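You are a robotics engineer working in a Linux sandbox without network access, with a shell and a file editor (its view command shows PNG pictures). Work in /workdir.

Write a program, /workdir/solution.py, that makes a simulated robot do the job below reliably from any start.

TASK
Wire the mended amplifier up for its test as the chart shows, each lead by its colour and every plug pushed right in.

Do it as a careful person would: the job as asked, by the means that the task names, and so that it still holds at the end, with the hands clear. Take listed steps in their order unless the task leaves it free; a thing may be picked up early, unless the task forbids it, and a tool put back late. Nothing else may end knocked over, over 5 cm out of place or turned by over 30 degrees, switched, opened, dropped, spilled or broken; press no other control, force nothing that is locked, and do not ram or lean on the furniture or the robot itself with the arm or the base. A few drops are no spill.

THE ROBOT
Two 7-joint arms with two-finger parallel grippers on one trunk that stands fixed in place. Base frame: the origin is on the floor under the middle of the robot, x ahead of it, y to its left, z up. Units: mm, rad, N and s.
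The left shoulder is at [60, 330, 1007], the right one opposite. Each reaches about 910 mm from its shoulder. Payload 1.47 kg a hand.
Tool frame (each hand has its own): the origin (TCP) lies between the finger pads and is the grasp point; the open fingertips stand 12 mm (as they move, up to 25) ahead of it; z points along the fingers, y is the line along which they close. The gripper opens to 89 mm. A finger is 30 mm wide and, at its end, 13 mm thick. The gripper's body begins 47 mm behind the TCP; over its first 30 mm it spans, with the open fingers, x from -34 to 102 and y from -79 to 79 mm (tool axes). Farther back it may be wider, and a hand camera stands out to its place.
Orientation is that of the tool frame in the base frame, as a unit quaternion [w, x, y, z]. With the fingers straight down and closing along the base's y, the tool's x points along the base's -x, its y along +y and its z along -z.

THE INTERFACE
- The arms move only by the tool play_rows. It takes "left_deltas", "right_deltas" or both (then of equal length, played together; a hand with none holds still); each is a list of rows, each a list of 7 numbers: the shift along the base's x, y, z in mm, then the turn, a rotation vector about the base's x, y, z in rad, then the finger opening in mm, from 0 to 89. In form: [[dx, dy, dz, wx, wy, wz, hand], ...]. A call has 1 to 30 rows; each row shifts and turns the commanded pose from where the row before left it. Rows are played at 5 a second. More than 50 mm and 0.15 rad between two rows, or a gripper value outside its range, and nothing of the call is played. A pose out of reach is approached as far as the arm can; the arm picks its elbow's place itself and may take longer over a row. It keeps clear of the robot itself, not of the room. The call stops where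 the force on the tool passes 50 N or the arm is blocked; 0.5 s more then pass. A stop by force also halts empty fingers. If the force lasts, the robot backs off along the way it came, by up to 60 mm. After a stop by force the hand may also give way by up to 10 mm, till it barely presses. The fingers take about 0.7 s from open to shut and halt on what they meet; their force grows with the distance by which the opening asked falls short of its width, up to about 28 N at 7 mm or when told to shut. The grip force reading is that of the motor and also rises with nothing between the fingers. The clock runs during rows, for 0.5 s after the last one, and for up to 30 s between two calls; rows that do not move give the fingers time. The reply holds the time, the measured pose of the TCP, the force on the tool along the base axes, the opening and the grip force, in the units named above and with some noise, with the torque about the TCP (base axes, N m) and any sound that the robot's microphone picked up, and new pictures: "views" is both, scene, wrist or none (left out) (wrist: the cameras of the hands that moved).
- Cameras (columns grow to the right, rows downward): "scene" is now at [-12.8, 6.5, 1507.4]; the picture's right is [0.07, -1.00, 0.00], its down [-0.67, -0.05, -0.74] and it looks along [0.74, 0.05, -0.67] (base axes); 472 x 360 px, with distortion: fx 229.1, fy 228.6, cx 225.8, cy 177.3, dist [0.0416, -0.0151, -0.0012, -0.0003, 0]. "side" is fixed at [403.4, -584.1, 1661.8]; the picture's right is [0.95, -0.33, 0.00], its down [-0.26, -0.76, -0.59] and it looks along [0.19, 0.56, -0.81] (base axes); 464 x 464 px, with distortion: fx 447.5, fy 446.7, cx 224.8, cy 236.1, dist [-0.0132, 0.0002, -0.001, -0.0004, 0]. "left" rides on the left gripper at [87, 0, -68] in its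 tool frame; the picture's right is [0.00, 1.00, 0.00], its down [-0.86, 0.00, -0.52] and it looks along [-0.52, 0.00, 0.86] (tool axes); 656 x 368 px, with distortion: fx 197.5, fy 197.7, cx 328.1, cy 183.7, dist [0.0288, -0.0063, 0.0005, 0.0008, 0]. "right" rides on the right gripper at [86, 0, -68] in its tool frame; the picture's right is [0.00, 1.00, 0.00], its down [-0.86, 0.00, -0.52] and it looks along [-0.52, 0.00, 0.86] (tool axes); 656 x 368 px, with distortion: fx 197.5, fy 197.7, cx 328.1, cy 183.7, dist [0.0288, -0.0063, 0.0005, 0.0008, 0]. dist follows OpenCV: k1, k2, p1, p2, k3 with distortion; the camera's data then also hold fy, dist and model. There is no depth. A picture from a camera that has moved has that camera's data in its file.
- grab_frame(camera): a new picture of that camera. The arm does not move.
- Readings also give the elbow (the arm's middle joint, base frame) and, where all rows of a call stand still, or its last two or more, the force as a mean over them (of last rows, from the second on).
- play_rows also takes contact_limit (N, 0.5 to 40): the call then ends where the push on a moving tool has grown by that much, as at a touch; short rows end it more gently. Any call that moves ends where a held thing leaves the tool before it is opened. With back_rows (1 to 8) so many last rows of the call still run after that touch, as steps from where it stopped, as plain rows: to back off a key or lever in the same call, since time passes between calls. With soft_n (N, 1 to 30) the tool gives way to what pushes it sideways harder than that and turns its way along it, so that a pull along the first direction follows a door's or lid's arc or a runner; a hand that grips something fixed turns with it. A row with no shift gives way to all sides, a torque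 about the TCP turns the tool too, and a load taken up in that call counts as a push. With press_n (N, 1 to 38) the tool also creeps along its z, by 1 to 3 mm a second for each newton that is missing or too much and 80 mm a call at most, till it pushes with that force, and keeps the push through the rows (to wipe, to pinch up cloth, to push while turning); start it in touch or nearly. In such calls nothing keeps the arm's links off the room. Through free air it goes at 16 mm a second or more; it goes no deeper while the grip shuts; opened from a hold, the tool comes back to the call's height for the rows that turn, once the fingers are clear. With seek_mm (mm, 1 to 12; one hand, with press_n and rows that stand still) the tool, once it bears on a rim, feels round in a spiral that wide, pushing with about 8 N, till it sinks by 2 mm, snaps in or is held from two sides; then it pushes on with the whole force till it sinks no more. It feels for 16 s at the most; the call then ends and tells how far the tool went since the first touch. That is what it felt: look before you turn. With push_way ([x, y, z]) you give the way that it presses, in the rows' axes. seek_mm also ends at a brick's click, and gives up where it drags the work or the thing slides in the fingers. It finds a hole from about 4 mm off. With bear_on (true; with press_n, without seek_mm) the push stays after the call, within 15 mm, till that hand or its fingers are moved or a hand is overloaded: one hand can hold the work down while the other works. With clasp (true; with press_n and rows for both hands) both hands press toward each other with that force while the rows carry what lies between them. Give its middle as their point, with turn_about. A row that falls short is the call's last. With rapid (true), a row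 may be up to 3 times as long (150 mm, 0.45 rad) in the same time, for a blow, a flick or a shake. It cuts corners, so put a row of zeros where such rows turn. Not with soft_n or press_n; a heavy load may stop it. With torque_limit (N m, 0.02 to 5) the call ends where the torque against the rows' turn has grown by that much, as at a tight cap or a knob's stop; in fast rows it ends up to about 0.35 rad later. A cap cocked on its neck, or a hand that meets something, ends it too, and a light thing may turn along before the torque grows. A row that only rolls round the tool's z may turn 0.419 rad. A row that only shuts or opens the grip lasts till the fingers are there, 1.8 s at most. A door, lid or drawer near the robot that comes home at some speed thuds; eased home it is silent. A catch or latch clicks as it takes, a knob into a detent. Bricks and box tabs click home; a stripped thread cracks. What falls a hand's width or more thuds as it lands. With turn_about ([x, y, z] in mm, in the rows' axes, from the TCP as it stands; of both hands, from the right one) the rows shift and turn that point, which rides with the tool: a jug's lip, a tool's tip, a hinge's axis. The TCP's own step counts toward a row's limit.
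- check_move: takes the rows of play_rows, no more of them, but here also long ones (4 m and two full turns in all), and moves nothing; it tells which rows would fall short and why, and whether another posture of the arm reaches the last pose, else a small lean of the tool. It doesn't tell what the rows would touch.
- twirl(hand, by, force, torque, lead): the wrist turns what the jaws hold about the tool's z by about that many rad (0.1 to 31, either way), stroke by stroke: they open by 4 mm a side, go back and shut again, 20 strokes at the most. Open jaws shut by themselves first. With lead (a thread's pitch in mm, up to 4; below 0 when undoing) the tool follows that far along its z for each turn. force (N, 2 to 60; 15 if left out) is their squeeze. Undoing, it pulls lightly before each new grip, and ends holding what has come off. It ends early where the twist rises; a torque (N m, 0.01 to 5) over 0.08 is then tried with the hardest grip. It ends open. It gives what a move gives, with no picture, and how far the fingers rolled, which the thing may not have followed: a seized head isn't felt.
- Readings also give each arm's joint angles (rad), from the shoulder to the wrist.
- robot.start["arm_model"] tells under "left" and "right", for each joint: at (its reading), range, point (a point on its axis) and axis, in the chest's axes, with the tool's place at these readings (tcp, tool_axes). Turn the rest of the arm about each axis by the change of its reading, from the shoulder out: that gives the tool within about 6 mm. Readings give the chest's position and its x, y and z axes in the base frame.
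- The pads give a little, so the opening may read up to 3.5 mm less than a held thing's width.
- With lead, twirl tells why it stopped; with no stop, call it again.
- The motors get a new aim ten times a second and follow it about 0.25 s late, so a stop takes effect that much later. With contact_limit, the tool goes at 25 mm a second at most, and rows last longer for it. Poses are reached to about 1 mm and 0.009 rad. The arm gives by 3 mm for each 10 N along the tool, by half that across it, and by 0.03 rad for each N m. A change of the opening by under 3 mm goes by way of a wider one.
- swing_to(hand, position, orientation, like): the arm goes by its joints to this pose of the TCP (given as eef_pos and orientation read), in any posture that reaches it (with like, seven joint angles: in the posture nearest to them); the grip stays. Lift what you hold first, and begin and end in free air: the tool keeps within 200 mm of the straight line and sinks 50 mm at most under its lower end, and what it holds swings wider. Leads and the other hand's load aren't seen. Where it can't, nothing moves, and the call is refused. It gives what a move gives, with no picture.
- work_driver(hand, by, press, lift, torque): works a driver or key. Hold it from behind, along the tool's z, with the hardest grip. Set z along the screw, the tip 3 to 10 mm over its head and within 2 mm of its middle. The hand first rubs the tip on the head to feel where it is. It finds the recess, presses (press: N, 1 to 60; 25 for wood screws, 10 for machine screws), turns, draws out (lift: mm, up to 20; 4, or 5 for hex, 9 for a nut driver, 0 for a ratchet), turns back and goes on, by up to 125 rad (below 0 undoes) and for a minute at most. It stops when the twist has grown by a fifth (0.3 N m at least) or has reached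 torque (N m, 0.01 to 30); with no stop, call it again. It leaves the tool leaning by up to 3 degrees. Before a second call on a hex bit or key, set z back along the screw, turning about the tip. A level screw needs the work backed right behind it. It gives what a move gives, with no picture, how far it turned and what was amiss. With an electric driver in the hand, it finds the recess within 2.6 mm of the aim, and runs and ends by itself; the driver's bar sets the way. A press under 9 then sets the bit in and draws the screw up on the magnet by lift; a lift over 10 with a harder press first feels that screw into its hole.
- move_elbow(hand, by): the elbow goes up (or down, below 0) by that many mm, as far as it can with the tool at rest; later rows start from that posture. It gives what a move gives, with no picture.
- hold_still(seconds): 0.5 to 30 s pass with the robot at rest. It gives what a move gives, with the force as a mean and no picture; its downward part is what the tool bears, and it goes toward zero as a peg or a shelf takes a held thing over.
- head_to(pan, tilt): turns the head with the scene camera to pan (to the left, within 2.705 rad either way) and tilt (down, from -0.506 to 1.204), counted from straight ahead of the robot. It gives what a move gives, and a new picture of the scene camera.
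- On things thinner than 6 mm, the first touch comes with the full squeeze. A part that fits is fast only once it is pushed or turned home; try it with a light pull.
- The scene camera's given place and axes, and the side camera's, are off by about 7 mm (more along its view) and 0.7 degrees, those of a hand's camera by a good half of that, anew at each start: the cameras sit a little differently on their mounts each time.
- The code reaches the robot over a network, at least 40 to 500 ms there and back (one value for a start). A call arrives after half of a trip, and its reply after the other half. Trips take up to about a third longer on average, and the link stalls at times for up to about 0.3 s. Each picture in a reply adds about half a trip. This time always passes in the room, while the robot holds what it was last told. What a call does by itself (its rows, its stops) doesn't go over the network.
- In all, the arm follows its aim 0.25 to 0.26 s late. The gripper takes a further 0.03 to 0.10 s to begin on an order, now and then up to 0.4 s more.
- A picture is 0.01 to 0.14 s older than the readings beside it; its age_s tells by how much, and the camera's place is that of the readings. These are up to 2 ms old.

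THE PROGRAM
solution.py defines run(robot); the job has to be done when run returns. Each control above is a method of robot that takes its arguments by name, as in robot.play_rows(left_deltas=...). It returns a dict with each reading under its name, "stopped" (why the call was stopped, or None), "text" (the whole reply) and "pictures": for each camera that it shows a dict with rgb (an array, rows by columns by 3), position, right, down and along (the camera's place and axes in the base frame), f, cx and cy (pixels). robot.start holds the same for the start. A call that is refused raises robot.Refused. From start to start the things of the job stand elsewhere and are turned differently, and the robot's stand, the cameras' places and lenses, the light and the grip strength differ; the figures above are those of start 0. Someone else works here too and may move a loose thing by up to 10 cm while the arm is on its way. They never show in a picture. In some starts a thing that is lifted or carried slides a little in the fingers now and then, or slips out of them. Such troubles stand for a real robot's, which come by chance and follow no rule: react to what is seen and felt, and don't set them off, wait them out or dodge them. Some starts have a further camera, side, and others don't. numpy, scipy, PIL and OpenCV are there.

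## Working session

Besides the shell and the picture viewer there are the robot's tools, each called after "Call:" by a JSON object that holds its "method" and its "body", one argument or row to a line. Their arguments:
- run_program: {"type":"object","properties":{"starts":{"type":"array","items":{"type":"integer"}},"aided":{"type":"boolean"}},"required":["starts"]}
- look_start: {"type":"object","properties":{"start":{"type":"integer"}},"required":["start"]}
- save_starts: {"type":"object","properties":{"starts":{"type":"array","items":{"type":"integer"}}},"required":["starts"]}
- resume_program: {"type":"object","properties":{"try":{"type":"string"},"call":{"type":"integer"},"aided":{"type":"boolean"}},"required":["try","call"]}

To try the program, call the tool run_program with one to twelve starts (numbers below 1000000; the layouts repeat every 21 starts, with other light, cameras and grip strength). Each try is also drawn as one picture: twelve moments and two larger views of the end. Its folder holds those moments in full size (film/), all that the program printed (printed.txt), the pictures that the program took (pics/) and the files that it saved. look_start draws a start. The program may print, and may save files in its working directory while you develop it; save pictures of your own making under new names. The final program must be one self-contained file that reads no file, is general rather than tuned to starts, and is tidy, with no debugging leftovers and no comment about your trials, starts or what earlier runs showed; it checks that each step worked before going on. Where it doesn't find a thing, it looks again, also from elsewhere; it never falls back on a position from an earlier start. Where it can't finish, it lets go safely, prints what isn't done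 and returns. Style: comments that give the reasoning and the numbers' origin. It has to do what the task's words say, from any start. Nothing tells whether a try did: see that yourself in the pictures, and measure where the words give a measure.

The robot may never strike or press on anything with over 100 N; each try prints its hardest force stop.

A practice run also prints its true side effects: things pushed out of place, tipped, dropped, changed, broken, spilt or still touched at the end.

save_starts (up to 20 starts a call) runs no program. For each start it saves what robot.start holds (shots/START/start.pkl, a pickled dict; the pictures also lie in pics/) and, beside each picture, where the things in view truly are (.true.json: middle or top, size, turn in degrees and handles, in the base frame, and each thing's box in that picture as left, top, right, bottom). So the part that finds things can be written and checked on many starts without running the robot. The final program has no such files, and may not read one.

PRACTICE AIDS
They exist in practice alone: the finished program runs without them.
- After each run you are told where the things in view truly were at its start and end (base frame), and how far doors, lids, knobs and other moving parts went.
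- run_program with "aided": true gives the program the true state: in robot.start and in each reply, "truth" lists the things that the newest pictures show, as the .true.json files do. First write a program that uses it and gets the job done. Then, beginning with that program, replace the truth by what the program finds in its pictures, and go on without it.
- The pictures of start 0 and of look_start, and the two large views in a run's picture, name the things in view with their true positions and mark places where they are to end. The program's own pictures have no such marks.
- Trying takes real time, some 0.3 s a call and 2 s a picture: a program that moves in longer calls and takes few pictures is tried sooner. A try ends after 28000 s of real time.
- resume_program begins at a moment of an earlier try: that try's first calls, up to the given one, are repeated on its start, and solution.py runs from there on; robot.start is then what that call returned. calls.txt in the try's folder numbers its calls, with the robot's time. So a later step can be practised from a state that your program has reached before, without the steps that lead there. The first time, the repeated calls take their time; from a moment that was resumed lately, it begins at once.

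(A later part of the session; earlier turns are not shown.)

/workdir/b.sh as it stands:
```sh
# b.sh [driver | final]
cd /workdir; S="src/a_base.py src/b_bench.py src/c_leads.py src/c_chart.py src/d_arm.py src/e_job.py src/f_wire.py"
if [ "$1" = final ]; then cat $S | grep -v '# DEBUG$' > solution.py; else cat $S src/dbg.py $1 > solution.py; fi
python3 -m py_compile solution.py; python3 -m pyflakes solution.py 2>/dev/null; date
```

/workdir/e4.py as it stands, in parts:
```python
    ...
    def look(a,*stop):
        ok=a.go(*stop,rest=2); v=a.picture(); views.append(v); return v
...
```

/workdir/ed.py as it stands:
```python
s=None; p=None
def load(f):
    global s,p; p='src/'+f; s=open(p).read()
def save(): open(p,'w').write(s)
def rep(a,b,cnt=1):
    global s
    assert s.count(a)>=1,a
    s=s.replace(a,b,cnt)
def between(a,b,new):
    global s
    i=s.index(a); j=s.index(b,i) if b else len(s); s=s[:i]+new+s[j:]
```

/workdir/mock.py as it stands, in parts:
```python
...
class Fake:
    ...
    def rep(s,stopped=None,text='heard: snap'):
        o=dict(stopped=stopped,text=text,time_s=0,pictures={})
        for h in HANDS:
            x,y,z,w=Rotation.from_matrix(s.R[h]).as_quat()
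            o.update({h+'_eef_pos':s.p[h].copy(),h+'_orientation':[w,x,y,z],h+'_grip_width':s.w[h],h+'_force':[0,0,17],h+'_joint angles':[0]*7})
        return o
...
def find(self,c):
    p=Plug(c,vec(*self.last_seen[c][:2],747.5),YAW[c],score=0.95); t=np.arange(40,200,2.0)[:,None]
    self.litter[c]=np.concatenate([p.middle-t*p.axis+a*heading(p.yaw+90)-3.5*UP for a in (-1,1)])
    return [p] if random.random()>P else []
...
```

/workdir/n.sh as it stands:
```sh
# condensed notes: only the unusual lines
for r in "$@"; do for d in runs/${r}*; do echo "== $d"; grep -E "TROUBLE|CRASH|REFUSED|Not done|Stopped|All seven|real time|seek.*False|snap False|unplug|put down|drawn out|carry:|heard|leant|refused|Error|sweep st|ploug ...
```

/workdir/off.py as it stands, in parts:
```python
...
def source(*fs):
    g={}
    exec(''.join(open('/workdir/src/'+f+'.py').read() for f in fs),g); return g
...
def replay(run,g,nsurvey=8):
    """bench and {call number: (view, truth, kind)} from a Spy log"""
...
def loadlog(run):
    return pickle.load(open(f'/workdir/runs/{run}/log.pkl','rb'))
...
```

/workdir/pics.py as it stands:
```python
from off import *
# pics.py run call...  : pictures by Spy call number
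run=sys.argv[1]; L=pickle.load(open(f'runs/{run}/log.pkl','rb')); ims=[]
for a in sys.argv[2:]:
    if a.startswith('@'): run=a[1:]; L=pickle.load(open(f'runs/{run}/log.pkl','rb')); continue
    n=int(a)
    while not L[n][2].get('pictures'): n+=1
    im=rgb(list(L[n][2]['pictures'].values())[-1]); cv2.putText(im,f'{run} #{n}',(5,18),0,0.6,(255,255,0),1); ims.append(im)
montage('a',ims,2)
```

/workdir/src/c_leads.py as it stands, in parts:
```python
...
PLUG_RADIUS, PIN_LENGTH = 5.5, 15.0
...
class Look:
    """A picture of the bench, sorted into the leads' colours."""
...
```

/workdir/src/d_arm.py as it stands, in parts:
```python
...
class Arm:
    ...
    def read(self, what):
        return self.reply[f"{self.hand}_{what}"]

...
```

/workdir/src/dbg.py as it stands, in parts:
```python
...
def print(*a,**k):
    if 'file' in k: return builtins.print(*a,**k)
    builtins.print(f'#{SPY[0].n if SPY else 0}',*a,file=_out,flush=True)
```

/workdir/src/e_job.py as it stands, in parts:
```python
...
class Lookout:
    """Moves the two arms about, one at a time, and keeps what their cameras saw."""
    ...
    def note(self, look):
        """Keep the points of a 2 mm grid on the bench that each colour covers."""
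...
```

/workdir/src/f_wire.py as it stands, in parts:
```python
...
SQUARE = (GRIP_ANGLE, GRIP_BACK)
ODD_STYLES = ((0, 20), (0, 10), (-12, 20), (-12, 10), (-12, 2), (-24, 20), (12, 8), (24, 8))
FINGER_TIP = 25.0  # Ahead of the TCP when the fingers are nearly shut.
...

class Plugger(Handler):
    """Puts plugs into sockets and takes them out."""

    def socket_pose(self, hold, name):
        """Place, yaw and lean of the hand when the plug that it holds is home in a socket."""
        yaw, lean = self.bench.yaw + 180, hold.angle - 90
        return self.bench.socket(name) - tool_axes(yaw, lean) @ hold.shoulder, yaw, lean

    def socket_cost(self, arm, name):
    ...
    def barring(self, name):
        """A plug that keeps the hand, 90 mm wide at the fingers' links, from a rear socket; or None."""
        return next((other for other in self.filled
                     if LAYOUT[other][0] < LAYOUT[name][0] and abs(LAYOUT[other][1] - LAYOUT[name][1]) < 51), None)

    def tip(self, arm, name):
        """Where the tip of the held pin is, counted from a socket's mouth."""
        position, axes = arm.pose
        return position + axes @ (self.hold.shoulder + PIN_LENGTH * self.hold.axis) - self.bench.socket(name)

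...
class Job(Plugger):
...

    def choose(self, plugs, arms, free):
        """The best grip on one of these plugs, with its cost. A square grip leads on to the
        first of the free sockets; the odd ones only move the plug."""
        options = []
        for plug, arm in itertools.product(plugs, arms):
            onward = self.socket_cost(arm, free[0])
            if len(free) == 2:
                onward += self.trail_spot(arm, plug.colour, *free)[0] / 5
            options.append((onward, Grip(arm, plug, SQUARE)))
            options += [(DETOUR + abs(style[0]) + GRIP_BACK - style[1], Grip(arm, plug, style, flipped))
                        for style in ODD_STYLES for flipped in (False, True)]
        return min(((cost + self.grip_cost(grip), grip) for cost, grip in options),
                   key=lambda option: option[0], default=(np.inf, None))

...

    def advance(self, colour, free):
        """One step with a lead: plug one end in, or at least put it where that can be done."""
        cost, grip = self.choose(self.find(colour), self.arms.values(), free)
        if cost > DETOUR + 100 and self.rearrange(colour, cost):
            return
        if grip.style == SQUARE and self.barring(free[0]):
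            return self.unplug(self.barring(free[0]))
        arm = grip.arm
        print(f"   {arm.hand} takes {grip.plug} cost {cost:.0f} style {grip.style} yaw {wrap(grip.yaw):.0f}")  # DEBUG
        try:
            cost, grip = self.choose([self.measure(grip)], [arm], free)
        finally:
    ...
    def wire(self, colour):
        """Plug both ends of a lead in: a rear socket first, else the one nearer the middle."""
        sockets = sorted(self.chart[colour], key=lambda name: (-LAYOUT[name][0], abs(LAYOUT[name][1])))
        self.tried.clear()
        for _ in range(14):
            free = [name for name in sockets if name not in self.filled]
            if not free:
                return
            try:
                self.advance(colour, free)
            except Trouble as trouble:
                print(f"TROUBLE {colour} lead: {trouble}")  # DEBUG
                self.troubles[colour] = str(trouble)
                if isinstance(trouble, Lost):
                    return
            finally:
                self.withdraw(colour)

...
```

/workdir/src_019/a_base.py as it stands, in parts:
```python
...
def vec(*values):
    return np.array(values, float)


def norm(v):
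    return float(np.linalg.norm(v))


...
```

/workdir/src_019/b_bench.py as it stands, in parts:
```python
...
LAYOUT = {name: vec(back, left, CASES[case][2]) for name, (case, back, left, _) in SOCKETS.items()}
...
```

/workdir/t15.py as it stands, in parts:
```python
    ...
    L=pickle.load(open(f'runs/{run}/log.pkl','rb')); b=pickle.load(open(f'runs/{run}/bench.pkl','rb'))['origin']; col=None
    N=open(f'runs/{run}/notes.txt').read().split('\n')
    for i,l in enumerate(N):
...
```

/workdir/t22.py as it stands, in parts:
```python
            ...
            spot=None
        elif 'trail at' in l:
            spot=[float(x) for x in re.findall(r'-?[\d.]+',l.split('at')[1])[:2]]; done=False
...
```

View /workdir/v/a.png

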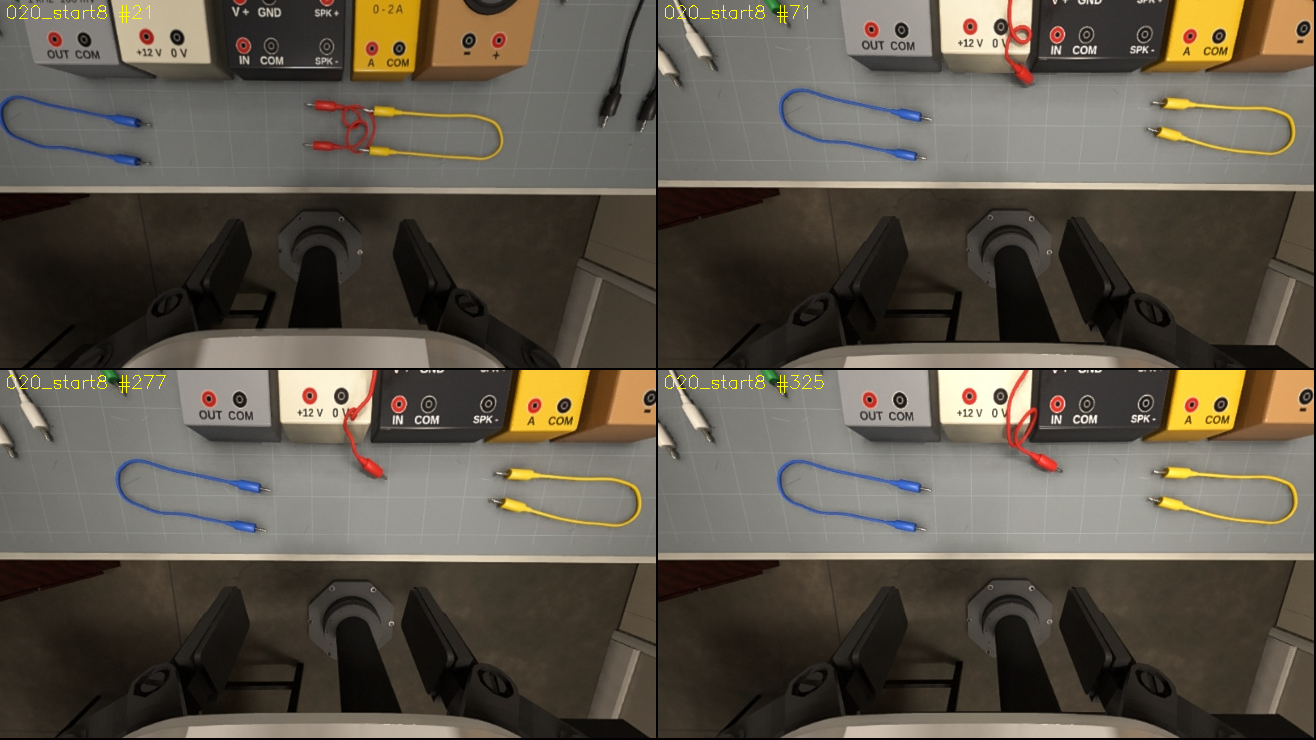

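```bash
cd /workdir && cat > t24.py <<'E'
from off import *
import re
g=source('a_base','b_bench','c_leads','c_chart','d_arm','e_job'); globals().update({k:v for k,v in g.items() if not k.startswith('__')})
for run in sys.argv[1:]:
    b,vs=replay(run,g); o=Lookout.__new__(Lookout); o.bench=b; out=[]
    t=open(f'runs/{run}/notes.txt').read().split('\n'); take=None
    for l in t:
        if ' takes ' in l: take=l
        if ' look ' in l: look=l
        if 'trail at' in l:
            n=int(re.match(r'#(\d+)',look)[1]); c=look.split()[1]; p=vec(*map(float,re.findall(r'\((-?\d+),(-?\d+),([\d.]+)',take)[0]))
            o.litter={c:np.empty((0,3))}; o.note(Look(vs[n][0],b)); d=np.linalg.norm(o.litter[c]-p,axis=1); d=d[d<220]
            out.append(f'{c} {np.percentile(d,90):.0f}/{len(d)}' if len(d) else c+' -')
    print(run,' | '.join(out))
E
python3 t24.py 020_start8 020_start24 020_start25 020_start27
```

```text
020_start8 red 67/588 | red 65/533 | red 94/567 | red 97/556 | red 93/589 | blue 156/487 | black 183/454 | yellow 154/658 | purple 167/388 | green 122/320 | white 158/475
020_start24 red 134/580 | blue 142/416 | black 184/610 | black 168/451 | yellow 125/462 | purple 158/347 | green 144/403 | white 158/611
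020_start25 red 151/509 | blue 155/470 | black 140/302 | yellow 157/672 | purple 158/295 | green 127/332 | white 193/533
020_start27 red 159/550 | blue 156/402 | black 208/482 | yellow 157/613 | green 135/171 | purple 144/370 | purple 162/220 | white 168/460
```

```bash
cd /workdir && python3 - <<'E'
import ed
ed.load('f_wire.py')
ed.rep('''ODD_STYLES = ((0, 20), (0, 10), (-12, 20), (-12, 10), (-12, 2), (-24, 20), (12, 8), (24, 8))''',
'''ODD_STYLES = ((0, 20), (0, 10), (-12, 20), (-12, 10), (-12, 2), (-24, 20), (-24, 14), (-32, 14),
              (12, 8), (24, 10), (32, 12))''')
ed.rep('''    def choose(self, plugs, arms, free):''','''    def free_sockets(self, colour):
        """The sockets that a lead still lacks: a rear one first, else the one nearer the middle.
        A coiled lead, which spans 100 mm where others span 150, would not reach from a rear
        socket into the strip. It begins in front, if that leaves the way to the rear free."""
        free = sorted((name for name in self.chart[colour] if name not in self.filled),
                      key=lambda name: (-LAYOUT[name][0], abs(LAYOUT[name][1])))
        spans = np.linalg.norm(self.litter[colour] - self.last_seen[colour], axis=1)
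        coiled = np.sum((105 < spans) & (spans < 220)) < 0.1 * np.sum(spans < 220)
        if len(free) == 2 and coiled and LAYOUT[free[0]][0] > 0 and not bars(free[1], free[0]):
            print("   coiled")  # DEBUG
            free.reverse()
        return free

    def choose(self, plugs, arms, free):''')
ed.rep('''    def advance(self, colour, free):
        """One step with a lead: plug one end in, or at least put it where that can be done."""
        cost, grip = self.choose(self.find(colour), self.arms.values(), free)
''','''    def advance(self, colour):
        """One step with a lead: plug one end in, or at least put it where that can be done."""
        plugs = self.find(colour)
        free = self.free_sockets(colour)
        cost, grip = self.choose(plugs, self.arms.values(), free)
''')
ed.between('''        """Plug both ends of a lead in: a rear''','''            except Trouble as trouble:
                print(f"TROUBLE {colour} lead''','''        """Plug both ends of a lead in. That takes two steps if all goes well."""
        self.tried.clear()
        for _ in range(20):
            if not self.free_sockets(colour):
                return
            try:
                self.advance(colour)
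''')
ed.between('''        """A plug that keeps the hand''','''    def tip(self''','''        """A socket whose plug is in the hand's way to this one, or None."""
        return next((other for other in self.filled if bars(other, name)), None)

''')
ed.rep('''class Plugger(Handler):''','''def bars(front, rear):
    """Whether a plug in one socket keeps the hand, 90 mm wide at its fingers' links, from another."""
    return LAYOUT[front][0] < LAYOUT[rear][0] and abs(LAYOUT[front][1] - LAYOUT[rear][1]) < 45 + PLUG_RADIUS


class Plugger(Handler):''')
ed.save()
E
bash b.sh; python3 mock.py 1 0.15
```

```text
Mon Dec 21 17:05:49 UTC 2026
13
1
12
#605    DONE amplifier SPK-
#607 check: bare [] popped False
#607 All seven leads are plugged in as the chart shows.
#607 real time 22
calls 554 time 22
```

Call:
{"method": "run_program", "body": {
  "starts": [29,10,12,14,15,16,17,18],
  "aided": true
}}

```text
start 29: the program ran to its end; ended at 1978 s after 914 calls; force stops 0; side effects: none; picture: runs/021_start29/film.png
truly, at the start (base frame, mm): red test lead middle [587.0, -76.0, 751.0]; red plug middle [617.0, -26.0, 748.0], turned 176.0 degrees; red plug middle [565.0, -23.0, 748.0], turned 176.0 degrees; black test lead middle [714.0, -439.0, 745.0]; black plug middle [609.0, -403.0, 748.0], turned -96.0 degrees; black plug middle [604.0, -454.0, 748.0], turned -96.0 degrees; yellow test lead middle [577.0, -209.0, 745.0]; yellow plug middle [610.0, -104.0, 748.0], turned 176.0 degrees; yellow plug middle [558.0, -100.0, 748.0], turned 176.0 degrees; green test lead middle [819.0, 404.0, 745.0]; green plug middle [712.0, 375.0, 748.0], turned -61.0 degrees; green plug middle [737.0, 329.0, 748.0], turned -61.0 degrees; blue test lead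 middle [588.0, 330.0, 745.0]; blue plug middle [542.0, 229.0, 748.0], turned -11.0 degrees; blue plug middle [593.0, 220.0, 748.0], turned -11.0 degrees; white test lead middle [753.0, 534.0, 745.0]
truly, at the end (base frame, mm): red test lead middle [696.0, 134.0, 826.0]; red plug middle [715.0, 55.0, 790.0], turned 91.0 degrees; red plug middle [670.0, 145.0, 804.0], turned 146.0 degrees; black test lead middle [698.0, 71.0, 808.0]; black plug middle [670.0, 115.0, 804.0], turned 90.0 degrees; black plug middle [715.0, 25.0, 790.0], turned -89.0 degrees; yellow test lead middle [696.0, 155.0, 820.0]; yellow plug middle [670.0, 245.0, 796.0], turned 87.0 degrees; yellow plug middle [670.0, 55.0, 790.0], turned -89.0 degrees; green test lead middle [714.0, 106.0, 821.0]; green plug middle [670.0, 25.0, 790.0], turned -90.0 degrees; green plug middle [670.0, 215.0, 796.0], turned 178.0 degrees; blue test lead middle [719.0, -35.0, 813.0]; blue plug middle [715.0, -35.0, 790.0], turned -90.0 degrees; blue plug middle [670.0, -86.0, 786.0], turned 1.0 degrees; white test lead middle [708.0, -131.0, 817.0]

start 10: the program ran to its end; ended at 975 s after 435 calls; force stops 0; side effects: none; picture: runs/021_start10/film.png
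truly, at the start (base frame, mm): red test lead middle [572.0, -76.0, 745.0]; red plug middle [598.0, 28.0, 748.0], turned 176.0 degrees; red plug middle [546.0, 32.0, 748.0], turned 176.0 degrees; black test lead middle [725.0, -365.0, 745.0]; black plug middle [616.0, -381.0, 748.0], turned -68.0 degrees; black plug middle [636.0, -429.0, 748.0], turned -68.0 degrees; yellow test lead middle [542.0, -246.0, 745.0]; yellow plug middle [589.0, -146.0, 748.0], turned 168.0 degrees; yellow plug middle [538.0, -136.0, 748.0], turned 168.0 degrees; green test lead middle [773.0, 340.0, 746.0]; green plug middle [669.0, 375.0, 748.0], turned -95.0 degrees; green plug middle [663.0, 323.0, 748.0], turned -95.0 degrees; blue test lead middle [532.0, 325.0, 745.0]; blue plug middle [547.0, 216.0, 748.0], turned 22.0 degrees; blue plug middle [595.0, 235.0, 748.0], turned 22.0 degrees; white test lead middle [752.0, 396.0, 745.0]
truly, at the end (base frame, mm): red test lead middle [727.0, 100.0, 822.0]; red plug middle [670.0, 145.0, 804.0], turned 85.0 degrees; red plug middle [715.0, 55.0, 790.0], turned -89.0 degrees; black test lead middle [702.0, 68.0, 816.0]; black plug middle [670.0, 115.0, 804.0], turned 86.0 degrees; black plug middle [715.0, 25.0, 790.0], turned -90.0 degrees; yellow test lead middle [712.0, 140.0, 823.0]; yellow plug middle [670.0, 245.0, 796.0], turned 136.0 degrees; yellow plug middle [670.0, 55.0, 790.0], turned -89.0 degrees; green test lead middle [685.0, 123.0, 824.0]; green plug middle [670.0, 25.0, 790.0], turned -89.0 degrees; green plug middle [670.0, 215.0, 796.0], turned -59.0 degrees; blue test lead middle [723.0, -40.0, 816.0]; blue plug middle [715.0, -35.0, 790.0], turned -90.0 degrees; blue plug middle [670.0, -85.0, 786.0], turned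 -20.0 degrees; white test lead middle [715.0, -154.0, 837.0]

start 12: the program ran to its end; ended at 975 s after 472 calls; force stops 0; side effects: none; picture: runs/021_start12/film.png
truly, at the start (base frame, mm): red test lead middle [599.0, -52.0, 745.0]; red plug middle [609.0, 58.0, 748.0], turned -172.0 degrees; red plug middle [558.0, 51.0, 748.0], turned -172.0 degrees; black test lead middle [667.0, -273.0, 745.0]; black plug middle [559.0, -297.0, 748.0], turned -65.0 degrees; black plug middle [581.0, -344.0, 748.0], turned -65.0 degrees; yellow test lead middle [556.0, -209.0, 745.0]; yellow plug middle [573.0, -101.0, 748.0], turned -174.0 degrees; yellow plug middle [523.0, -104.0, 748.0], turned -176.0 degrees; green test lead middle [793.0, 385.0, 745.0]; green plug middle [686.0, 412.0, 748.0], turned -91.0 degrees; green plug middle [685.0, 360.0, 748.0], turned -91.0 degrees; blue test lead middle [553.0, 331.0, 745.0]; blue plug middle [564.0, 222.0, 748.0], turned 20.0 degrees; blue plug middle [613.0, 239.0, 748.0], turned 20.0 degrees; white test lead middle [707.0, 596.0, 745.0]
truly, at the end (base frame, mm): red test lead middle [676.0, 153.0, 839.0]; red plug middle [670.0, 195.0, 804.0], turned 179.0 degrees; red plug middle [715.0, 105.0, 790.0], turned -89.0 degrees; black test lead middle [697.0, 122.0, 803.0]; black plug middle [670.0, 165.0, 804.0], turned 92.0 degrees; black plug middle [715.0, 75.0, 790.0], turned -91.0 degrees; yellow test lead middle [706.0, 180.0, 826.0]; yellow plug middle [670.0, 105.0, 790.0], turned -87.0 degrees; yellow plug middle [670.0, 295.0, 796.0], turned -90.0 degrees; green test lead middle [696.0, 156.0, 830.0]; green plug middle [670.0, 75.0, 790.0], turned -90.0 degrees;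 green plug middle [670.0, 265.0, 796.0], turned -90.0 degrees; blue test lead middle [725.0, 29.0, 815.0]; blue plug middle [715.0, 15.0, 790.0], turned -90.0 degrees; blue plug middle [670.0, -35.0, 786.0], turned 109.0 degrees; white test lead middle [711.0, -85.0, 826.0]

start 14: the program ran to its end; ended at 1005 s after 468 calls; force stops 0; side effects: none; picture: runs/021_start14/film.png
truly, at the start (base frame, mm): red test lead middle [606.0, -38.0, 745.0]; red plug middle [585.0, 73.0, 748.0], turned -150.0 degrees; red plug middle [540.0, 47.0, 748.0], turned -150.0 degrees; black test lead middle [676.0, -364.0, 745.0]; black plug middle [565.0, -337.0, 748.0], turned -74.0 degrees; black plug middle [580.0, -387.0, 748.0], turned -74.0 degrees; yellow test lead middle [542.0, -258.0, 745.0]; yellow plug middle [593.0, -161.0, 748.0], turned 166.0 degrees; yellow plug middle [543.0, -148.0, 748.0], turned 166.0 degrees; green test lead middle [803.0, 367.0, 745.0]; green plug middle [693.0, 382.0, 748.0], turned -84.0 degrees; green plug middle [698.0, 331.0, 748.0], turned -84.0 degrees; blue test lead middle [546.0, 290.0, 745.0]; blue plug middle [550.0, 179.0, 748.0], turned 16.0 degrees; blue plug middle [600.0, 193.0, 748.0], turned 16.0 degrees; white test lead middle [734.0, 488.0, 745.0]
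truly, at the end (base frame, mm): red test lead middle [706.0, 71.0, 830.0]; red plug middle [670.0, 145.0, 804.0], turned -137.0 degrees; red plug middle [715.0, 55.0, 791.0], turned -91.0 degrees; black test lead middle [700.0, 77.0, 826.0]; black plug middle [715.0, 25.0, 790.0], turned -91.0 degrees; black plug middle [670.0, 115.0, 804.0], turned -84.0 degrees; yellow test lead middle [711.0, 138.0, 826.0]; yellow plug middle [670.0, 245.0, 796.0], turned 114.0 degrees; yellow plug middle [670.0, 55.0, 790.0], turned -89.0 degrees; green test lead middle [709.0, 113.0, 819.0]; green plug middle [670.0, 25.0, 790.0], turned -89.0 degrees; green plug middle [670.0, 215.0, 796.0], turned 7.0 degrees; blue test lead middle [721.0, -19.0, 834.0]; blue plug middle [715.0, -35.0, 790.0], turned -90.0 degrees; blue plug middle [670.0, -85.0, 786.0], turned 42.0 degrees; white test lead middle [719.0, -163.0, 827.0]

start 15: the program ran to its end; ended at 1065 s after 463 calls; force stops 0; side effects: none; picture: runs/021_start15/film.png
truly, at the start (base frame, mm): red test lead middle [536.0, 32.0, 745.0]; red plug middle [592.0, 127.0, 748.0], turned 163.0 degrees; red plug middle [542.0, 143.0, 748.0], turned 163.0 degrees; black test lead middle [669.0, -385.0, 745.0]; black plug middle [564.0, -352.0, 748.0], turned -94.0 degrees; black plug middle [561.0, -404.0, 748.0], turned -94.0 degrees; yellow test lead middle [607.0, -204.0, 745.0]; yellow plug middle [606.0, -94.0, 748.0], turned -166.0 degrees; yellow plug middle [556.0, -106.0, 748.0], turned -166.0 degrees; green test lead middle [768.0, 379.0, 745.0]; green plug middle [666.0, 423.0, 748.0], turned -99.0 degrees; green plug middle [657.0, 372.0, 748.0], turned -100.0 degrees; blue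 test lead middle [567.0, 336.0, 745.0]; blue plug middle [530.0, 230.0, 748.0], turned 1.0 degrees; blue plug middle [582.0, 231.0, 748.0], turned 1.0 degrees; white test lead middle [661.0, 409.0, 745.0]
truly, at the end (base frame, mm): red test lead middle [686.0, 141.0, 825.0]; red plug middle [670.0, 195.0, 804.0], turned -140.0 degrees; red plug middle [715.0, 105.0, 790.0], turned -90.0 degrees; black test lead middle [683.0, 91.0, 816.0]; black plug middle [715.0, 75.0, 790.0], turned -90.0 degrees; black plug middle [670.0, 165.0, 804.0], turned -89.0 degrees; yellow test lead middle [711.0, 196.0, 824.0]; yellow plug middle [670.0, 295.0, 796.0], turned 135.0 degrees; yellow plug middle [670.0, 105.0, 790.0], turned -88.0 degrees; green test lead middle [703.0, 145.0, 828.0]; green plug middle [670.0, 75.0, 790.0], turned -89.0 degrees; green plug middle [670.0, 265.0, 796.0], turned -178.0 degrees; blue test lead middle [696.0, -3.0, 812.0]; blue plug middle [670.0, -35.0, 786.0], turned 90.0 degrees; blue plug middle [715.0, 15.0, 790.0], turned -90.0 degrees; white test lead middle [716.0, -120.0, 821.0]

start 16: the program ran to its end; ended at 963 s after 435 calls; force stops 0; side effects: none; picture: runs/021_start16/film.png
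truly, at the start (base frame, mm): red test lead middle [577.0, -25.0, 745.0]; red plug middle [603.0, 82.0, 748.0], turned 180.0 degrees; red plug middle [551.0, 82.0, 748.0], turned 180.0 degrees; black test lead middle [693.0, -357.0, 745.0]; black plug middle [581.0, -350.0, 748.0], turned -58.0 degrees; black plug middle [608.0, -394.0, 748.0], turned -58.0 degrees; yellow test lead middle [600.0, -235.0, 745.0]; yellow plug middle [606.0, -125.0, 748.0], turned -169.0 degrees; yellow plug middle [554.0, -134.0, 748.0], turned -169.0 degrees; green test lead middle [818.0, 350.0, 745.0]; green plug middle [712.0, 383.0, 748.0], turned -94.0 degrees; green plug middle [709.0, 331.0, 748.0], turned -94.0 degrees; blue test lead middle [537.0, 325.0, 745.0]; blue plug middle [561.0, 217.0, 748.0], turned 26.0 degrees; blue plug middle [608.0, 240.0, 748.0], turned 26.0 degrees; white test lead middle [677.0, 476.0, 745.0]
truly, at the end (base frame, mm): red test lead middle [719.0, 102.0, 825.0]; red plug middle [670.0, 145.0, 804.0], turned 89.0 degrees; red plug middle [715.0, 55.0, 790.0], turned -90.0 degrees; black test lead middle [708.0, 72.0, 828.0]; black plug middle [670.0, 115.0, 804.0], turned 91.0 degrees; black plug middle [715.0, 25.0, 790.0], turned -90.0 degrees; yellow test lead middle [711.0, 141.0, 823.0]; yellow plug middle [670.0, 245.0, 796.0], turned 134.0 degrees; yellow plug middle [670.0, 55.0, 790.0], turned -89.0 degrees; green test lead middle [715.0, 109.0, 832.0]; green plug middle [670.0, 25.0, 790.0], turned -89.0 degrees; green plug middle [670.0, 215.0, 796.0], turned 46.0 degrees; blue test lead middle [728.0, -90.0, 828.0]; blue plug middle [715.0, -35.0, 790.0], turned -90.0 degrees; blue plug middle [670.0, -85.0, 786.0],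 turned -3.0 degrees; white test lead middle [705.0, -166.0, 829.0]

start 17: the program ran to its end; ended at 1048 s after 480 calls; force stops 0; side effects: none; picture: runs/021_start17/film.png
truly, at the start (base frame, mm): red test lead middle [575.0, -118.0, 745.0]; red plug middle [593.0, -20.0, 748.0], turned -178.0 degrees; red plug middle [541.0, -22.0, 748.0], turned -178.0 degrees; black test lead middle [707.0, -446.0, 745.0]; black plug middle [609.0, -394.0, 748.0], turned -105.0 degrees; black plug middle [596.0, -444.0, 748.0], turned -105.0 degrees; yellow test lead middle [509.0, -258.0, 743.0]; yellow plug middle [585.0, -178.0, 748.0], turned 150.0 degrees; yellow plug middle [539.0, -152.0, 748.0], turned 151.0 degrees; green test lead middle [768.0, 334.0, 745.0]; green plug middle [661.0, 359.0, 748.0], turned -90.0 degrees; green plug middle [661.0, 307.0, 748.0], turned -90.0 degrees; blue test lead middle [612.0, 245.0, 745.0]; blue plug middle [567.0, 145.0, 748.0], turned -13.0 degrees; blue plug middle [618.0, 133.0, 748.0], turned -13.0 degrees; white test lead middle [790.0, 507.0, 745.0]
truly, at the end (base frame, mm): red test lead middle [722.0, 75.0, 830.0]; red plug middle [670.0, 145.0, 804.0], turned 90.0 degrees; red plug middle [715.0, 55.0, 790.0], turned -89.0 degrees; black test lead middle [699.0, 44.0, 811.0]; black plug middle [715.0, 25.0, 790.0], turned -88.0 degrees; black plug middle [670.0, 115.0, 804.0], turned -92.0 degrees; yellow test lead middle [709.0, 137.0, 822.0]; yellow plug middle [670.0, 245.0, 796.0], turned 134.0 degrees; yellow plug middle [670.0, 55.0, 790.0], turned -87.0 degrees; green test lead middle [697.0, 99.0, 832.0]; green plug middle [670.0, 25.0, 790.0], turned -90.0 degrees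; green plug middle [670.0, 215.0, 796.0], turned 133.0 degrees; blue test lead middle [721.0, -24.0, 843.0]; blue plug middle [715.0, -35.0, 790.0], turned -90.0 degrees; blue plug middle [670.0, -85.0, 786.0], turned 0.0 degrees; white test lead middle [717.0, -155.0, 839.0]

start 18: the program ran to its end; ended at 970 s after 445 calls; force stops 0; side effects: none; picture: runs/021_start18/film.png
truly, at the start (base frame, mm): red test lead middle [546.0, -47.0, 745.0]; red plug middle [594.0, 52.0, 748.0], turned 167.0 degrees; red plug middle [544.0, 63.0, 748.0], turned 167.0 degrees; black test lead middle [652.0, -355.0, 745.0]; black plug middle [544.0, -319.0, 748.0], turned -81.0 degrees; black plug middle [552.0, -370.0, 748.0], turned -81.0 degrees; yellow test lead middle [556.0, -299.0, 745.0]; yellow plug middle [611.0, -203.0, 748.0], turned 164.0 degrees; yellow plug middle [561.0, -188.0, 748.0], turned 164.0 degrees; green test lead middle [774.0, 375.0, 745.0]; green plug middle [664.0, 375.0, 748.0], turned -77.0 degrees; green plug middle [676.0, 324.0, 748.0], turned -77.0 degrees; blue test lead middle [623.0, 286.0, 745.0]; blue plug middle [565.0, 193.0, 748.0], turned -20.0 degrees; blue plug middle [614.0, 175.0, 748.0], turned -20.0 degrees; white test lead middle [702.0, 483.0, 745.0]
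truly, at the end (base frame, mm): red test lead middle [701.0, 69.0, 824.0]; red plug middle [670.0, 145.0, 804.0], turned -141.0 degrees; red plug middle [715.0, 55.0, 790.0], turned -90.0 degrees; black test lead middle [707.0, 63.0, 824.0]; black plug middle [670.0, 115.0, 804.0], turned 133.0 degrees; black plug middle [715.0, 25.0, 790.0], turned -91.0 degrees; yellow test lead middle [711.0, 135.0, 830.0]; yellow plug middle [670.0, 245.0, 796.0], turned 135.0 degrees; yellow plug middle [670.0, 55.0, 790.0], turned -90.0 degrees; green test lead middle [706.0, 119.0, 828.0]; green plug middle [670.0, 25.0, 790.0], turned -89.0 degrees; green plug middle [670.0, 215.0, 796.0], turned 0.0 degrees; blue test lead middle [726.0, -27.0, 823.0]; blue plug middle [715.0, -35.0, 790.0], turned -90.0 degrees; blue plug middle [670.0, -85.0, 786.0], turned -7.0 degrees; white test lead middle [703.0, -168.0, 826.0]
```

```bash
cd /workdir; N=70 bash n.sh 021 | grep -vE "seek: \[ ?-?[0-9.]+ +-?[0-9.]+ +[0-5]\.[0-9]? ?\]"
```

```text
== runs/021_start10
#435 All seven leads are plugged in as the chart shows.
#435 real time 907
== runs/021_start12
#398 push: snap False proud 2.9 F 0.5 w 11.5 [-5.5 4.1 12.5] 3.2 [-8.4 5.5 19.2] 2.5 [-3.3 3.1 18.4] 2.5
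#405 sweep stopped [-17.4 -28.2 0.9] [0.5, 2.7, 1.4]
#415 push: snap False proud 1.9 F 2.0 w 11.6 [-9.5 5.9 14.6] 2.4 [-5.2 4. 16.6] 2.2 [-3.6 2.9 18.1] 2.1
#430 push: snap True proud -2.3 F 0.1 w 11.6 [-3.6 3.2 7.7] -1.4* [-8.2 6.3 14.6] -2.3* [-4.1 3.4 13.7] -2.3*
#472 All seven leads are plugged in as the chart shows.
#472 real time 968
== runs/021_start14
#46 push: snap False proud 2.6 F 0.9 w 11.7 [-7.6 1.4 13.8] 3.1 [-6.4 2.8 17.3] 2.8 [-6.1 1.4 18.8] 2.6
#334 now cost 409 style (0, 20) yaw -171
#338 put down 22 [ -35.3 -330.8 90. ] 171
#468 All seven leads are plugged in as the chart shows.
#468 real time 928
== runs/021_start15
#233 push: snap False proud 3.0 F -1.4 w 11.6 [-5.5 2.5 9.3] 4.7 [-7.3 3.3 16.9] 2.4 [-6.3 2.6 17.5] 2.2 [-6.9 2.7 19.6] 2.0
#463 All seven leads are plugged in as the chart shows.
#463 real time 1008
== runs/021_start16
#435 All seven leads are plugged in as the chart shows.
#435 real time 901
== runs/021_start17
#191 push: snap False proud 4.7 F -2.8 w 11.6 [-10. 1.7 12. ] 5.8 [-8.5 2.5 18.3] 4.7
#263 seek: [-2. -0.6 6.1] False
#353 push: snap False proud 1.9 F 2.9 w 11.5 [-7.1 4.9 16.8] 2.8 [-4.1 3.4 17. ] 2.4 [-5.4 3.2 19.7] 1.9
#368 push: snap False proud 3.1 F -0.9 w 11.7 [-3.9 2.1 7.3] 5.4 [-5.3 3.4 13.6] 3.0 [-7.4 4. 18.3] 2.2
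#480 All seven leads are plugged in as the chart shows.
#480 real time 1047
== runs/021_start18
#149 TROUBLE black lead: the fingers did not close on one plug
#445 All seven leads are plugged in as the chart shows.
#445 real time 966
== runs/021_start29
#53 rearrange 528.0 inf None
#57 TROUBLE red lead: the plug is not where it was seen
#65 rearrange 1139.0 inf (681,184,743.9 y-180 d0 s1.00)
#69 TROUBLE red lead: the plug is not where it was seen
#77 rearrange 1739.0 inf (684,184,743.9 y-178 d0 s1.00)
#77 unplug supply +12 V
#83 ['heard: pop']
#85 put down 42 [-105.5 -22.5 130. ] -121
#105 TROUBLE red lead: the fingers did not close on one plug
#123 rearrange 628.0 949.0 (602,55,743.9 y144 d0 s1.00)
#133 TROUBLE red lead: the fingers did not close on one plug
#137 rearrange 663.0 1047.0 (601,56,743.9 y147 d0 s1.00)
#151 rearrange 821.0 1202.0 (607,50,743.9 y130 d0 s1.00)
#157 now cost 826 style (0, 20) yaw -138
#161 put down 29 [-109.9 114.8 90. ] 91
#207 push: snap False proud 4.3 F -2.8 w 11.6 [-0.6 0.6 9.9] 6.6 [-5.7 2.9 18.1] 4.4
#245 rearrange inf inf (665,178,743.9 y-178 d0 s1.00)
#245 unplug supply +12 V
#253 ['heard: pop']
#255 put down 42 [-105.5 -22.5 130. ] -121
#302 plough stopped [-5.3 -0. 1.2] [-0.1, 0.3, 2.6]
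#306 seek: [ 2.3 -0.3 10.4] False
#309 push: snap False proud 7.7 F 8.8 w 11.6 [-1.3 2. 16.4] 5.4 [-0.9 0.8 18.3] 4.4
#315 TROUBLE red lead: no plug stands in the socket
#335 rearrange inf 668.0 (589,159,743.9 y153 d0 s1.00)
#343 TROUBLE red lead: the fingers did not close on the cable
#347 rearrange inf 682.0 (558,208,743.9 y171 d0 s1.00)
#352 put down 110 [ 6.8 295.1 90. ] 268
#360 rearrange 527.0 827.0 (572,270,743.9 y-168 d0 s1.00)
#364 now cost 536 style (-12, 2) yaw -111
#368 put down 23 [-114.3 43.2 90. ] -104
#397 seek: [ 4.1 -5.6 12.8] False
#406 seek: [-2.2 4.7 8.7] False
#409 push: snap False proud 3.5 F 7.6 w 11.5 [ 3.6 -2. 13.6] 4.6 [-1.1 -1. 21.4] 3.7
#415 TROUBLE red lead: the pin did not meet the case
#416 put down 25 [-71.3 31.2 130. ] -172
#425 rearrange 594.0 1056.0 (596,6,743.9 y99 d0 s1.00)
#564 push: snap False proud 0.2 F 1.6 w 11.4 [-3.9 -4.2 11.3] 1.5 [-5.8 -4.3 17.7] 0.2
#679 now cost 421 style (-12, 20) yaw -154
#683 put down 21 [ 10.7 -360.1 90. ] 175
#797 push: snap False proud 2.1 F 3.3 w 11.4 [-5.6 1.1 16. ] 2.4 [-6.7 1.3 20. ] 1.9
#813 push: snap False proud 2.2 F 2.4 w 11.8 [-10.1 2.4 18.4] 2.2 [-5.1 0.5 17. ] 2.2 [-5.7 1. 18.3] 2.2
#828 push: snap False proud 2.9 F -3.2 w 11.7 [-5.3 1.9 9.4] 4.6 [-7.9 2. 17.4] 2.3 [-6.9 1.4 18.6] 2.1
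#914 All seven leads are plugged in as the chart shows.
#914 real time 1752
```

```bash
cd /workdir && s(){ cat runs/$1/notes.txt | sed 's/ \+/ /g' | cut -c1-${4:-140} | awk -F'[# ]' -v a=$2 -v b=$3 '$2>=a && $2<=b' | grep -v "look.*\[\]" ; }; s 021_start14 28 75 170; python3 - <<'E'
from off import *
L=loadlog('021_start14'); last=None
for n,(name,k,o) in enumerate(L):
    for t in o.get('truth',[]):
        if t['name']=='red plug' and abs(t['centre'][0]-715)<3 and t['centre'][2]<800:
            cur=(t['centre'],t.get('tilt'))
            if cur!=last: print(n,cur)
            last=cur
E
```

```text
#30 take: past 5.4 width 11.7 shoulder [-19.4 -0. 24. ] angle 8.0
#30 trail at [-143. -105. 0.]
#38 gauge -1.0 F [-0.8 0.4 1.4]
#42 entry: off [-0. 0.9 2.8] left 8.0 F [ 2.4 -1.5 3.3]
#46 push: snap False proud 2.6 F 0.9 w 11.7 [-7.6 1.4 13.8] 3.1 [-6.4 2.8 17.3] 2.8 [-6.1 1.4 18.8] 2.6
#52 gauge 2.4 F [ 0.1 -0.3 1.5]
#57 entry: off [-0.7 -0.2 3.2] left 9.1 F [ 1.3 -3.2 -1.2]
#61 push: snap True proud 0.8 F -2.1 w 11.7 [-6.6 -0.3 8.3] 4.2 [-4.3 -1.3 13.5] 0.9* [-4.2 0.2 15.3] 0.7*
#64 DONE amplifier V+
#68 red look [-108. -70.] [(588,-62,747.7 y-129 d0 s0.98)]
#68 left takes (588,-62,747.7 y-129 d0 s0.98) cost -13 style (8.0, 20.0) yaw -129
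#74 measured (588,-62,752.5 y-127 d17 s0.96) low -0.2
#74 now cost -22 style (8.0, 20.0) yaw -127
42 ([716.0, 55.0, 798.0], 3)
43 ([716.0, 55.0, 793.0], 3)
44 ([716.0, 55.0, 793.0], 2)
45 ([716.0, 55.0, 792.0], 2)
46 ([716.0, 55.0, 792.0], 4)
47 ([715.0, 55.0, 793.0], 0)
49 ([715.0, 55.0, 793.0], 1)
57 ([715.0, 55.0, 799.0], 0)
58 ([715.0, 55.0, 794.0], 0)
59 ([715.0, 55.0, 791.0], 1)
84 ([715.0, 55.0, 791.0], 0)
```

```bash
cd /workdir && s(){ cat runs/$1/notes.txt | sed 's/ \+/ /g' | cut -c1-${4:-140} | awk -F'[# ]' -v a=$2 -v b=$3 '$2>=a && $2<=b' | grep -v "look.*\[\]" ; }; s 021_start29 20 425 | grep -vE "gauge|entry|now cost" | head -100; python3 pics.py 021_start29 53 235 319 360
```

```text
#20 bench [669.7 10.1 741.9] 0.03 error 0.1
#20 chart [array([216., 42., -14.]), array([216., 42., -14.])] True
#20 red [(565,-31,747.4 y87 d0 s0.91), (616,-34,747.4 y86 d0 s0.88)]
#20 yellow [(558,-108,747.4 y87 d0 s0.97), (609,-112,747.4 y86 d0 s0.96)]
#20 green [(720,378,747.4 y-152 d0 s0.97), (745,333,747.4 y-152 d0 s0.97)]
#20 blue [(544,240,747.4 y-100 d0 s0.98), (595,230,747.4 y-101 d0 s0.97)]
#20 purple [(783,-352,747.4 y-154 d0 s0.97), (760,-305,747.4 y-154 d0 s0.97)]
#20 white [(670,474,747.4 y-159 d0 s0.95), (652,523,747.4 y-159 d0 s0.95)]
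#20 black [(614,-454,747.4 y174 d0 s0.96), (618,-402,747.4 y174 d0 s0.95)]
#20 coiled
#22 red look [-104.9 -40.9] [(564,-31,747.4 y87 d0 s0.90), (616,-34,747.4 y86 d0 s0.86)]
#22 coiled
#22 left takes (564,-31,747.4 y87 d0 s0.90) cost -33 style (8.0, 20.0) yaw 87
#28 measured (564,-31,746.7 y87 d-0 s0.89) low -0.7
#31 take: past 5.2 width 11.6 shoulder [-19.9 -0. 24.8] angle 8.2
#31 trail at [-143. -35. 0.]
#46 push: snap True proud -0.4 F 2.5 w 11.6 [-5.3 2.1 10.9] -0.3* [-7.3 2.4 16.6] -0.4*
#49 DONE supply +12 V
#53 red look [-108. 0.] [(619,168,747.4 y-141 d0 s0.88)]
#53 rearrange 528.0 inf None
#53 left takes (619,168,747.4 y-141 d0 s0.88) cost 528 style (-32, 14) yaw -141
#57 measured (619,168,758.4 y38 d28 s0.14) low 0.7
#57 TROUBLE red lead: the plug is not where it was seen
#61 red look [-51. 157.8] [(620,163,747.4 y-150 d0 s0.65)]
#63 red look [-90. 200.] [(620,159,747.4 y-161 d0 s0.75)]
#65 red look [-90. -0.] [(617,167,747.4 y-140 d0 s0.90)]
#65 rearrange 1139.0 inf (681,184,743.9 y-180 d0 s1.00)
#65 left takes (617,167,747.4 y-140 d0 s0.90) cost 1139 style (-32, 14) yaw -140
#69 measured (620,169,763.9 y32 d34 s0.29) low 3.6
#69 TROUBLE red lead: the plug is not where it was seen
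#73 red look [-52.8 157.3] [(684,183,747.4 y4 d0 s0.66), (620,163,747.4 y-150 d0 s0.66)]
#75 red look [-90. 200.] [(620,159,747.4 y-161 d0 s0.74)]
#77 red look [-90. -0.] [(617,167,747.4 y-140 d0 s0.90)]
#77 rearrange 1739.0 inf (684,184,743.9 y-178 d0 s1.00)
#77 unplug supply +12 V
#83 ['heard: pop']
#85 put down 42 [-105.5 -22.5 130. ] -121
#95 red look [-118.7 -44.6] [(570,-17,747.4 y-133 d0 s0.91), (559,10,747.4 y-101 d0 s0.81)]
#95 coiled
#95 left takes (570,-17,747.4 y-133 d0 s0.91) cost 116 style (8.0, 20.0) yaw -133
#101 measured (571,-17,747.7 y-133 d-1 s0.86) low 0.1
#103 take: past -3.9 width 22.0 shoulder [-19.4 0. 33.7] angle 7.9
#105 TROUBLE red lead: the fingers did not close on one plug
#107 coiled
#109 red look [-99.4 -27.2] [(570,-17,747.4 y-135 d0 s0.91), (559,11,747.4 y-101 d0 s0.80)]
#109 coiled
#109 left takes (559,11,747.4 y-101 d0 s0.80) cost 146 style (8.0, 20.0) yaw -101
#115 measured (559,11,747.4 y-101 d0 s0.72) low 0.0
#117 take: past 2.0 width 22.0 shoulder [-18.8 -0. 27.7] angle 8.0
#119 TROUBLE red lead: the fingers did not close on one plug
#121 coiled
#123 red look [-99.3 -26.7] [(572,-16,747.4 y-138 d0 s0.90), (555,12,747.4 y-106 d0 s0.86)]
#123 coiled
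#123 rearrange 628.0 949.0 (602,55,743.9 y144 d0 s1.00)
#123 left takes (572,-16,747.4 y-138 d0 s0.90) cost 628 style (8.0, 20.0) yaw -138
#129 measured (572,-16,747.8 y-137 d-1 s0.87) low 0.1
#131 take: past 0.7 width 22.0 shoulder [-19.8 -0. 29.1] angle 7.9
#133 TROUBLE red lead: the fingers did not close on one plug
#135 coiled
#137 red look [-97.7 -26. ] [(572,-16,747.4 y-137 d0 s0.89), (554,12,747.4 y-109 d0 s0.86)]
#137 coiled
#137 rearrange 663.0 1047.0 (601,56,743.9 y147 d0 s1.00)
#137 left takes (554,12,747.4 y-109 d0 s0.86) cost 663 style (8.0, 20.0) yaw -109
#143 measured (554,12,747.4 y-109 d0 s0.82) low 0.0
#145 take: past 2.2 width 22.0 shoulder [-19.4 -0. 27.6] angle 8.0
#147 TROUBLE red lead: the fingers did not close on one plug
#149 coiled
#151 red look [-97.8 -26.4] [(572,-16,747.4 y-138 d0 s0.90), (552,12,747.4 y-110 d0 s0.86)]
#151 coiled
#151 rearrange 821.0 1202.0 (607,50,743.9 y130 d0 s1.00)
#151 left takes (572,-16,747.4 y-138 d0 s0.90) cost 821 style (0, 20) yaw -138
#157 measured (573,-16,748.1 y-138 d-2 s0.88) low 0.4
#160 take: past 5.1 width 11.8 shoulder [-20.3 0. 19.8] angle -0.3
#161 put down 29 [-109.9 114.8 90. ] 91
#170 red look [-110. 136.] [(559,134,747.4 y90 d0 s0.77)]
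#172 red look [-90. 200.] [(559,133,747.4 y90 d0 s0.76)]
#174 red look [-90. -0.] [(559,134,747.4 y91 d0 s0.75)]
#176 red look [ -0. 420.] [(559,130,747.4 y-97 d0 s0.74)]
#180 red look [ -90. -200.] [(560,134,747.4 y-90 d0 s0.75), (560,95,747.4 y154 d0 s0.69)]
#182 coiled
#182 left takes (559,134,747.4 y90 d0 s0.77) cost 76 style (8.0, 20.0) yaw 90
#188 measured (560,136,748.0 y90 d10 s0.80) low -2.0
#191 take: past 7.6 width 11.6 shoulder [-19.9 -0. 20.1] angle 10.6
#191 trail at [-143. -35. 0.]
#207 push: snap False proud 4.3 F -2.8 w 11.6 [-0.6 0.6 9.9] 6.6 [-5.7 2.9 18.1] 4.4
#219 seek: [-2.6 -0.2 3.3] False
#222 push: snap True proud 0.1 F 0.0 w 11.7 [-6. 2.2 10.4] 0.1* [-6.8 2. 15.9] 0.1*
#225 DONE supply +12 V
#245 rearrange inf inf (665,178,743.9 y-178 d0 s1.00)
#245 unplug supply +12 V
#253 ['heard: pop']
#255 put down 42 [-105.5 -22.5 130. ] -121
#265 red look [-118.6 -43.4] [(574,12,747.4 y-19 d0 s0.77), (557,-19,747.4 y70 d0 s0.65)]
#269 red look [-90. -0.] [(574,11,747.4 y-19 d0 s0.79)]
#273 red look [ -90. -200.] [(557,-17,747.4 y72 d0 s0.72)]
#277 red look [-90. 200.] [(576,11,747.4 y-17 d0 s0.80), (557,-20,747.4 y68 d0 s0.75)]
#285 coiled
#285 left takes (557,-20,747.4 y68 d0 s0.75) cost 132 style (8.0, 20.0) yaw 68
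#289 measured (557,-19,750.3 y70 d12 s0.68) low 0.0
#292 take: past 8.0 width 11.6 shoulder [-20.1 0. 20. ] angle 12.0
```

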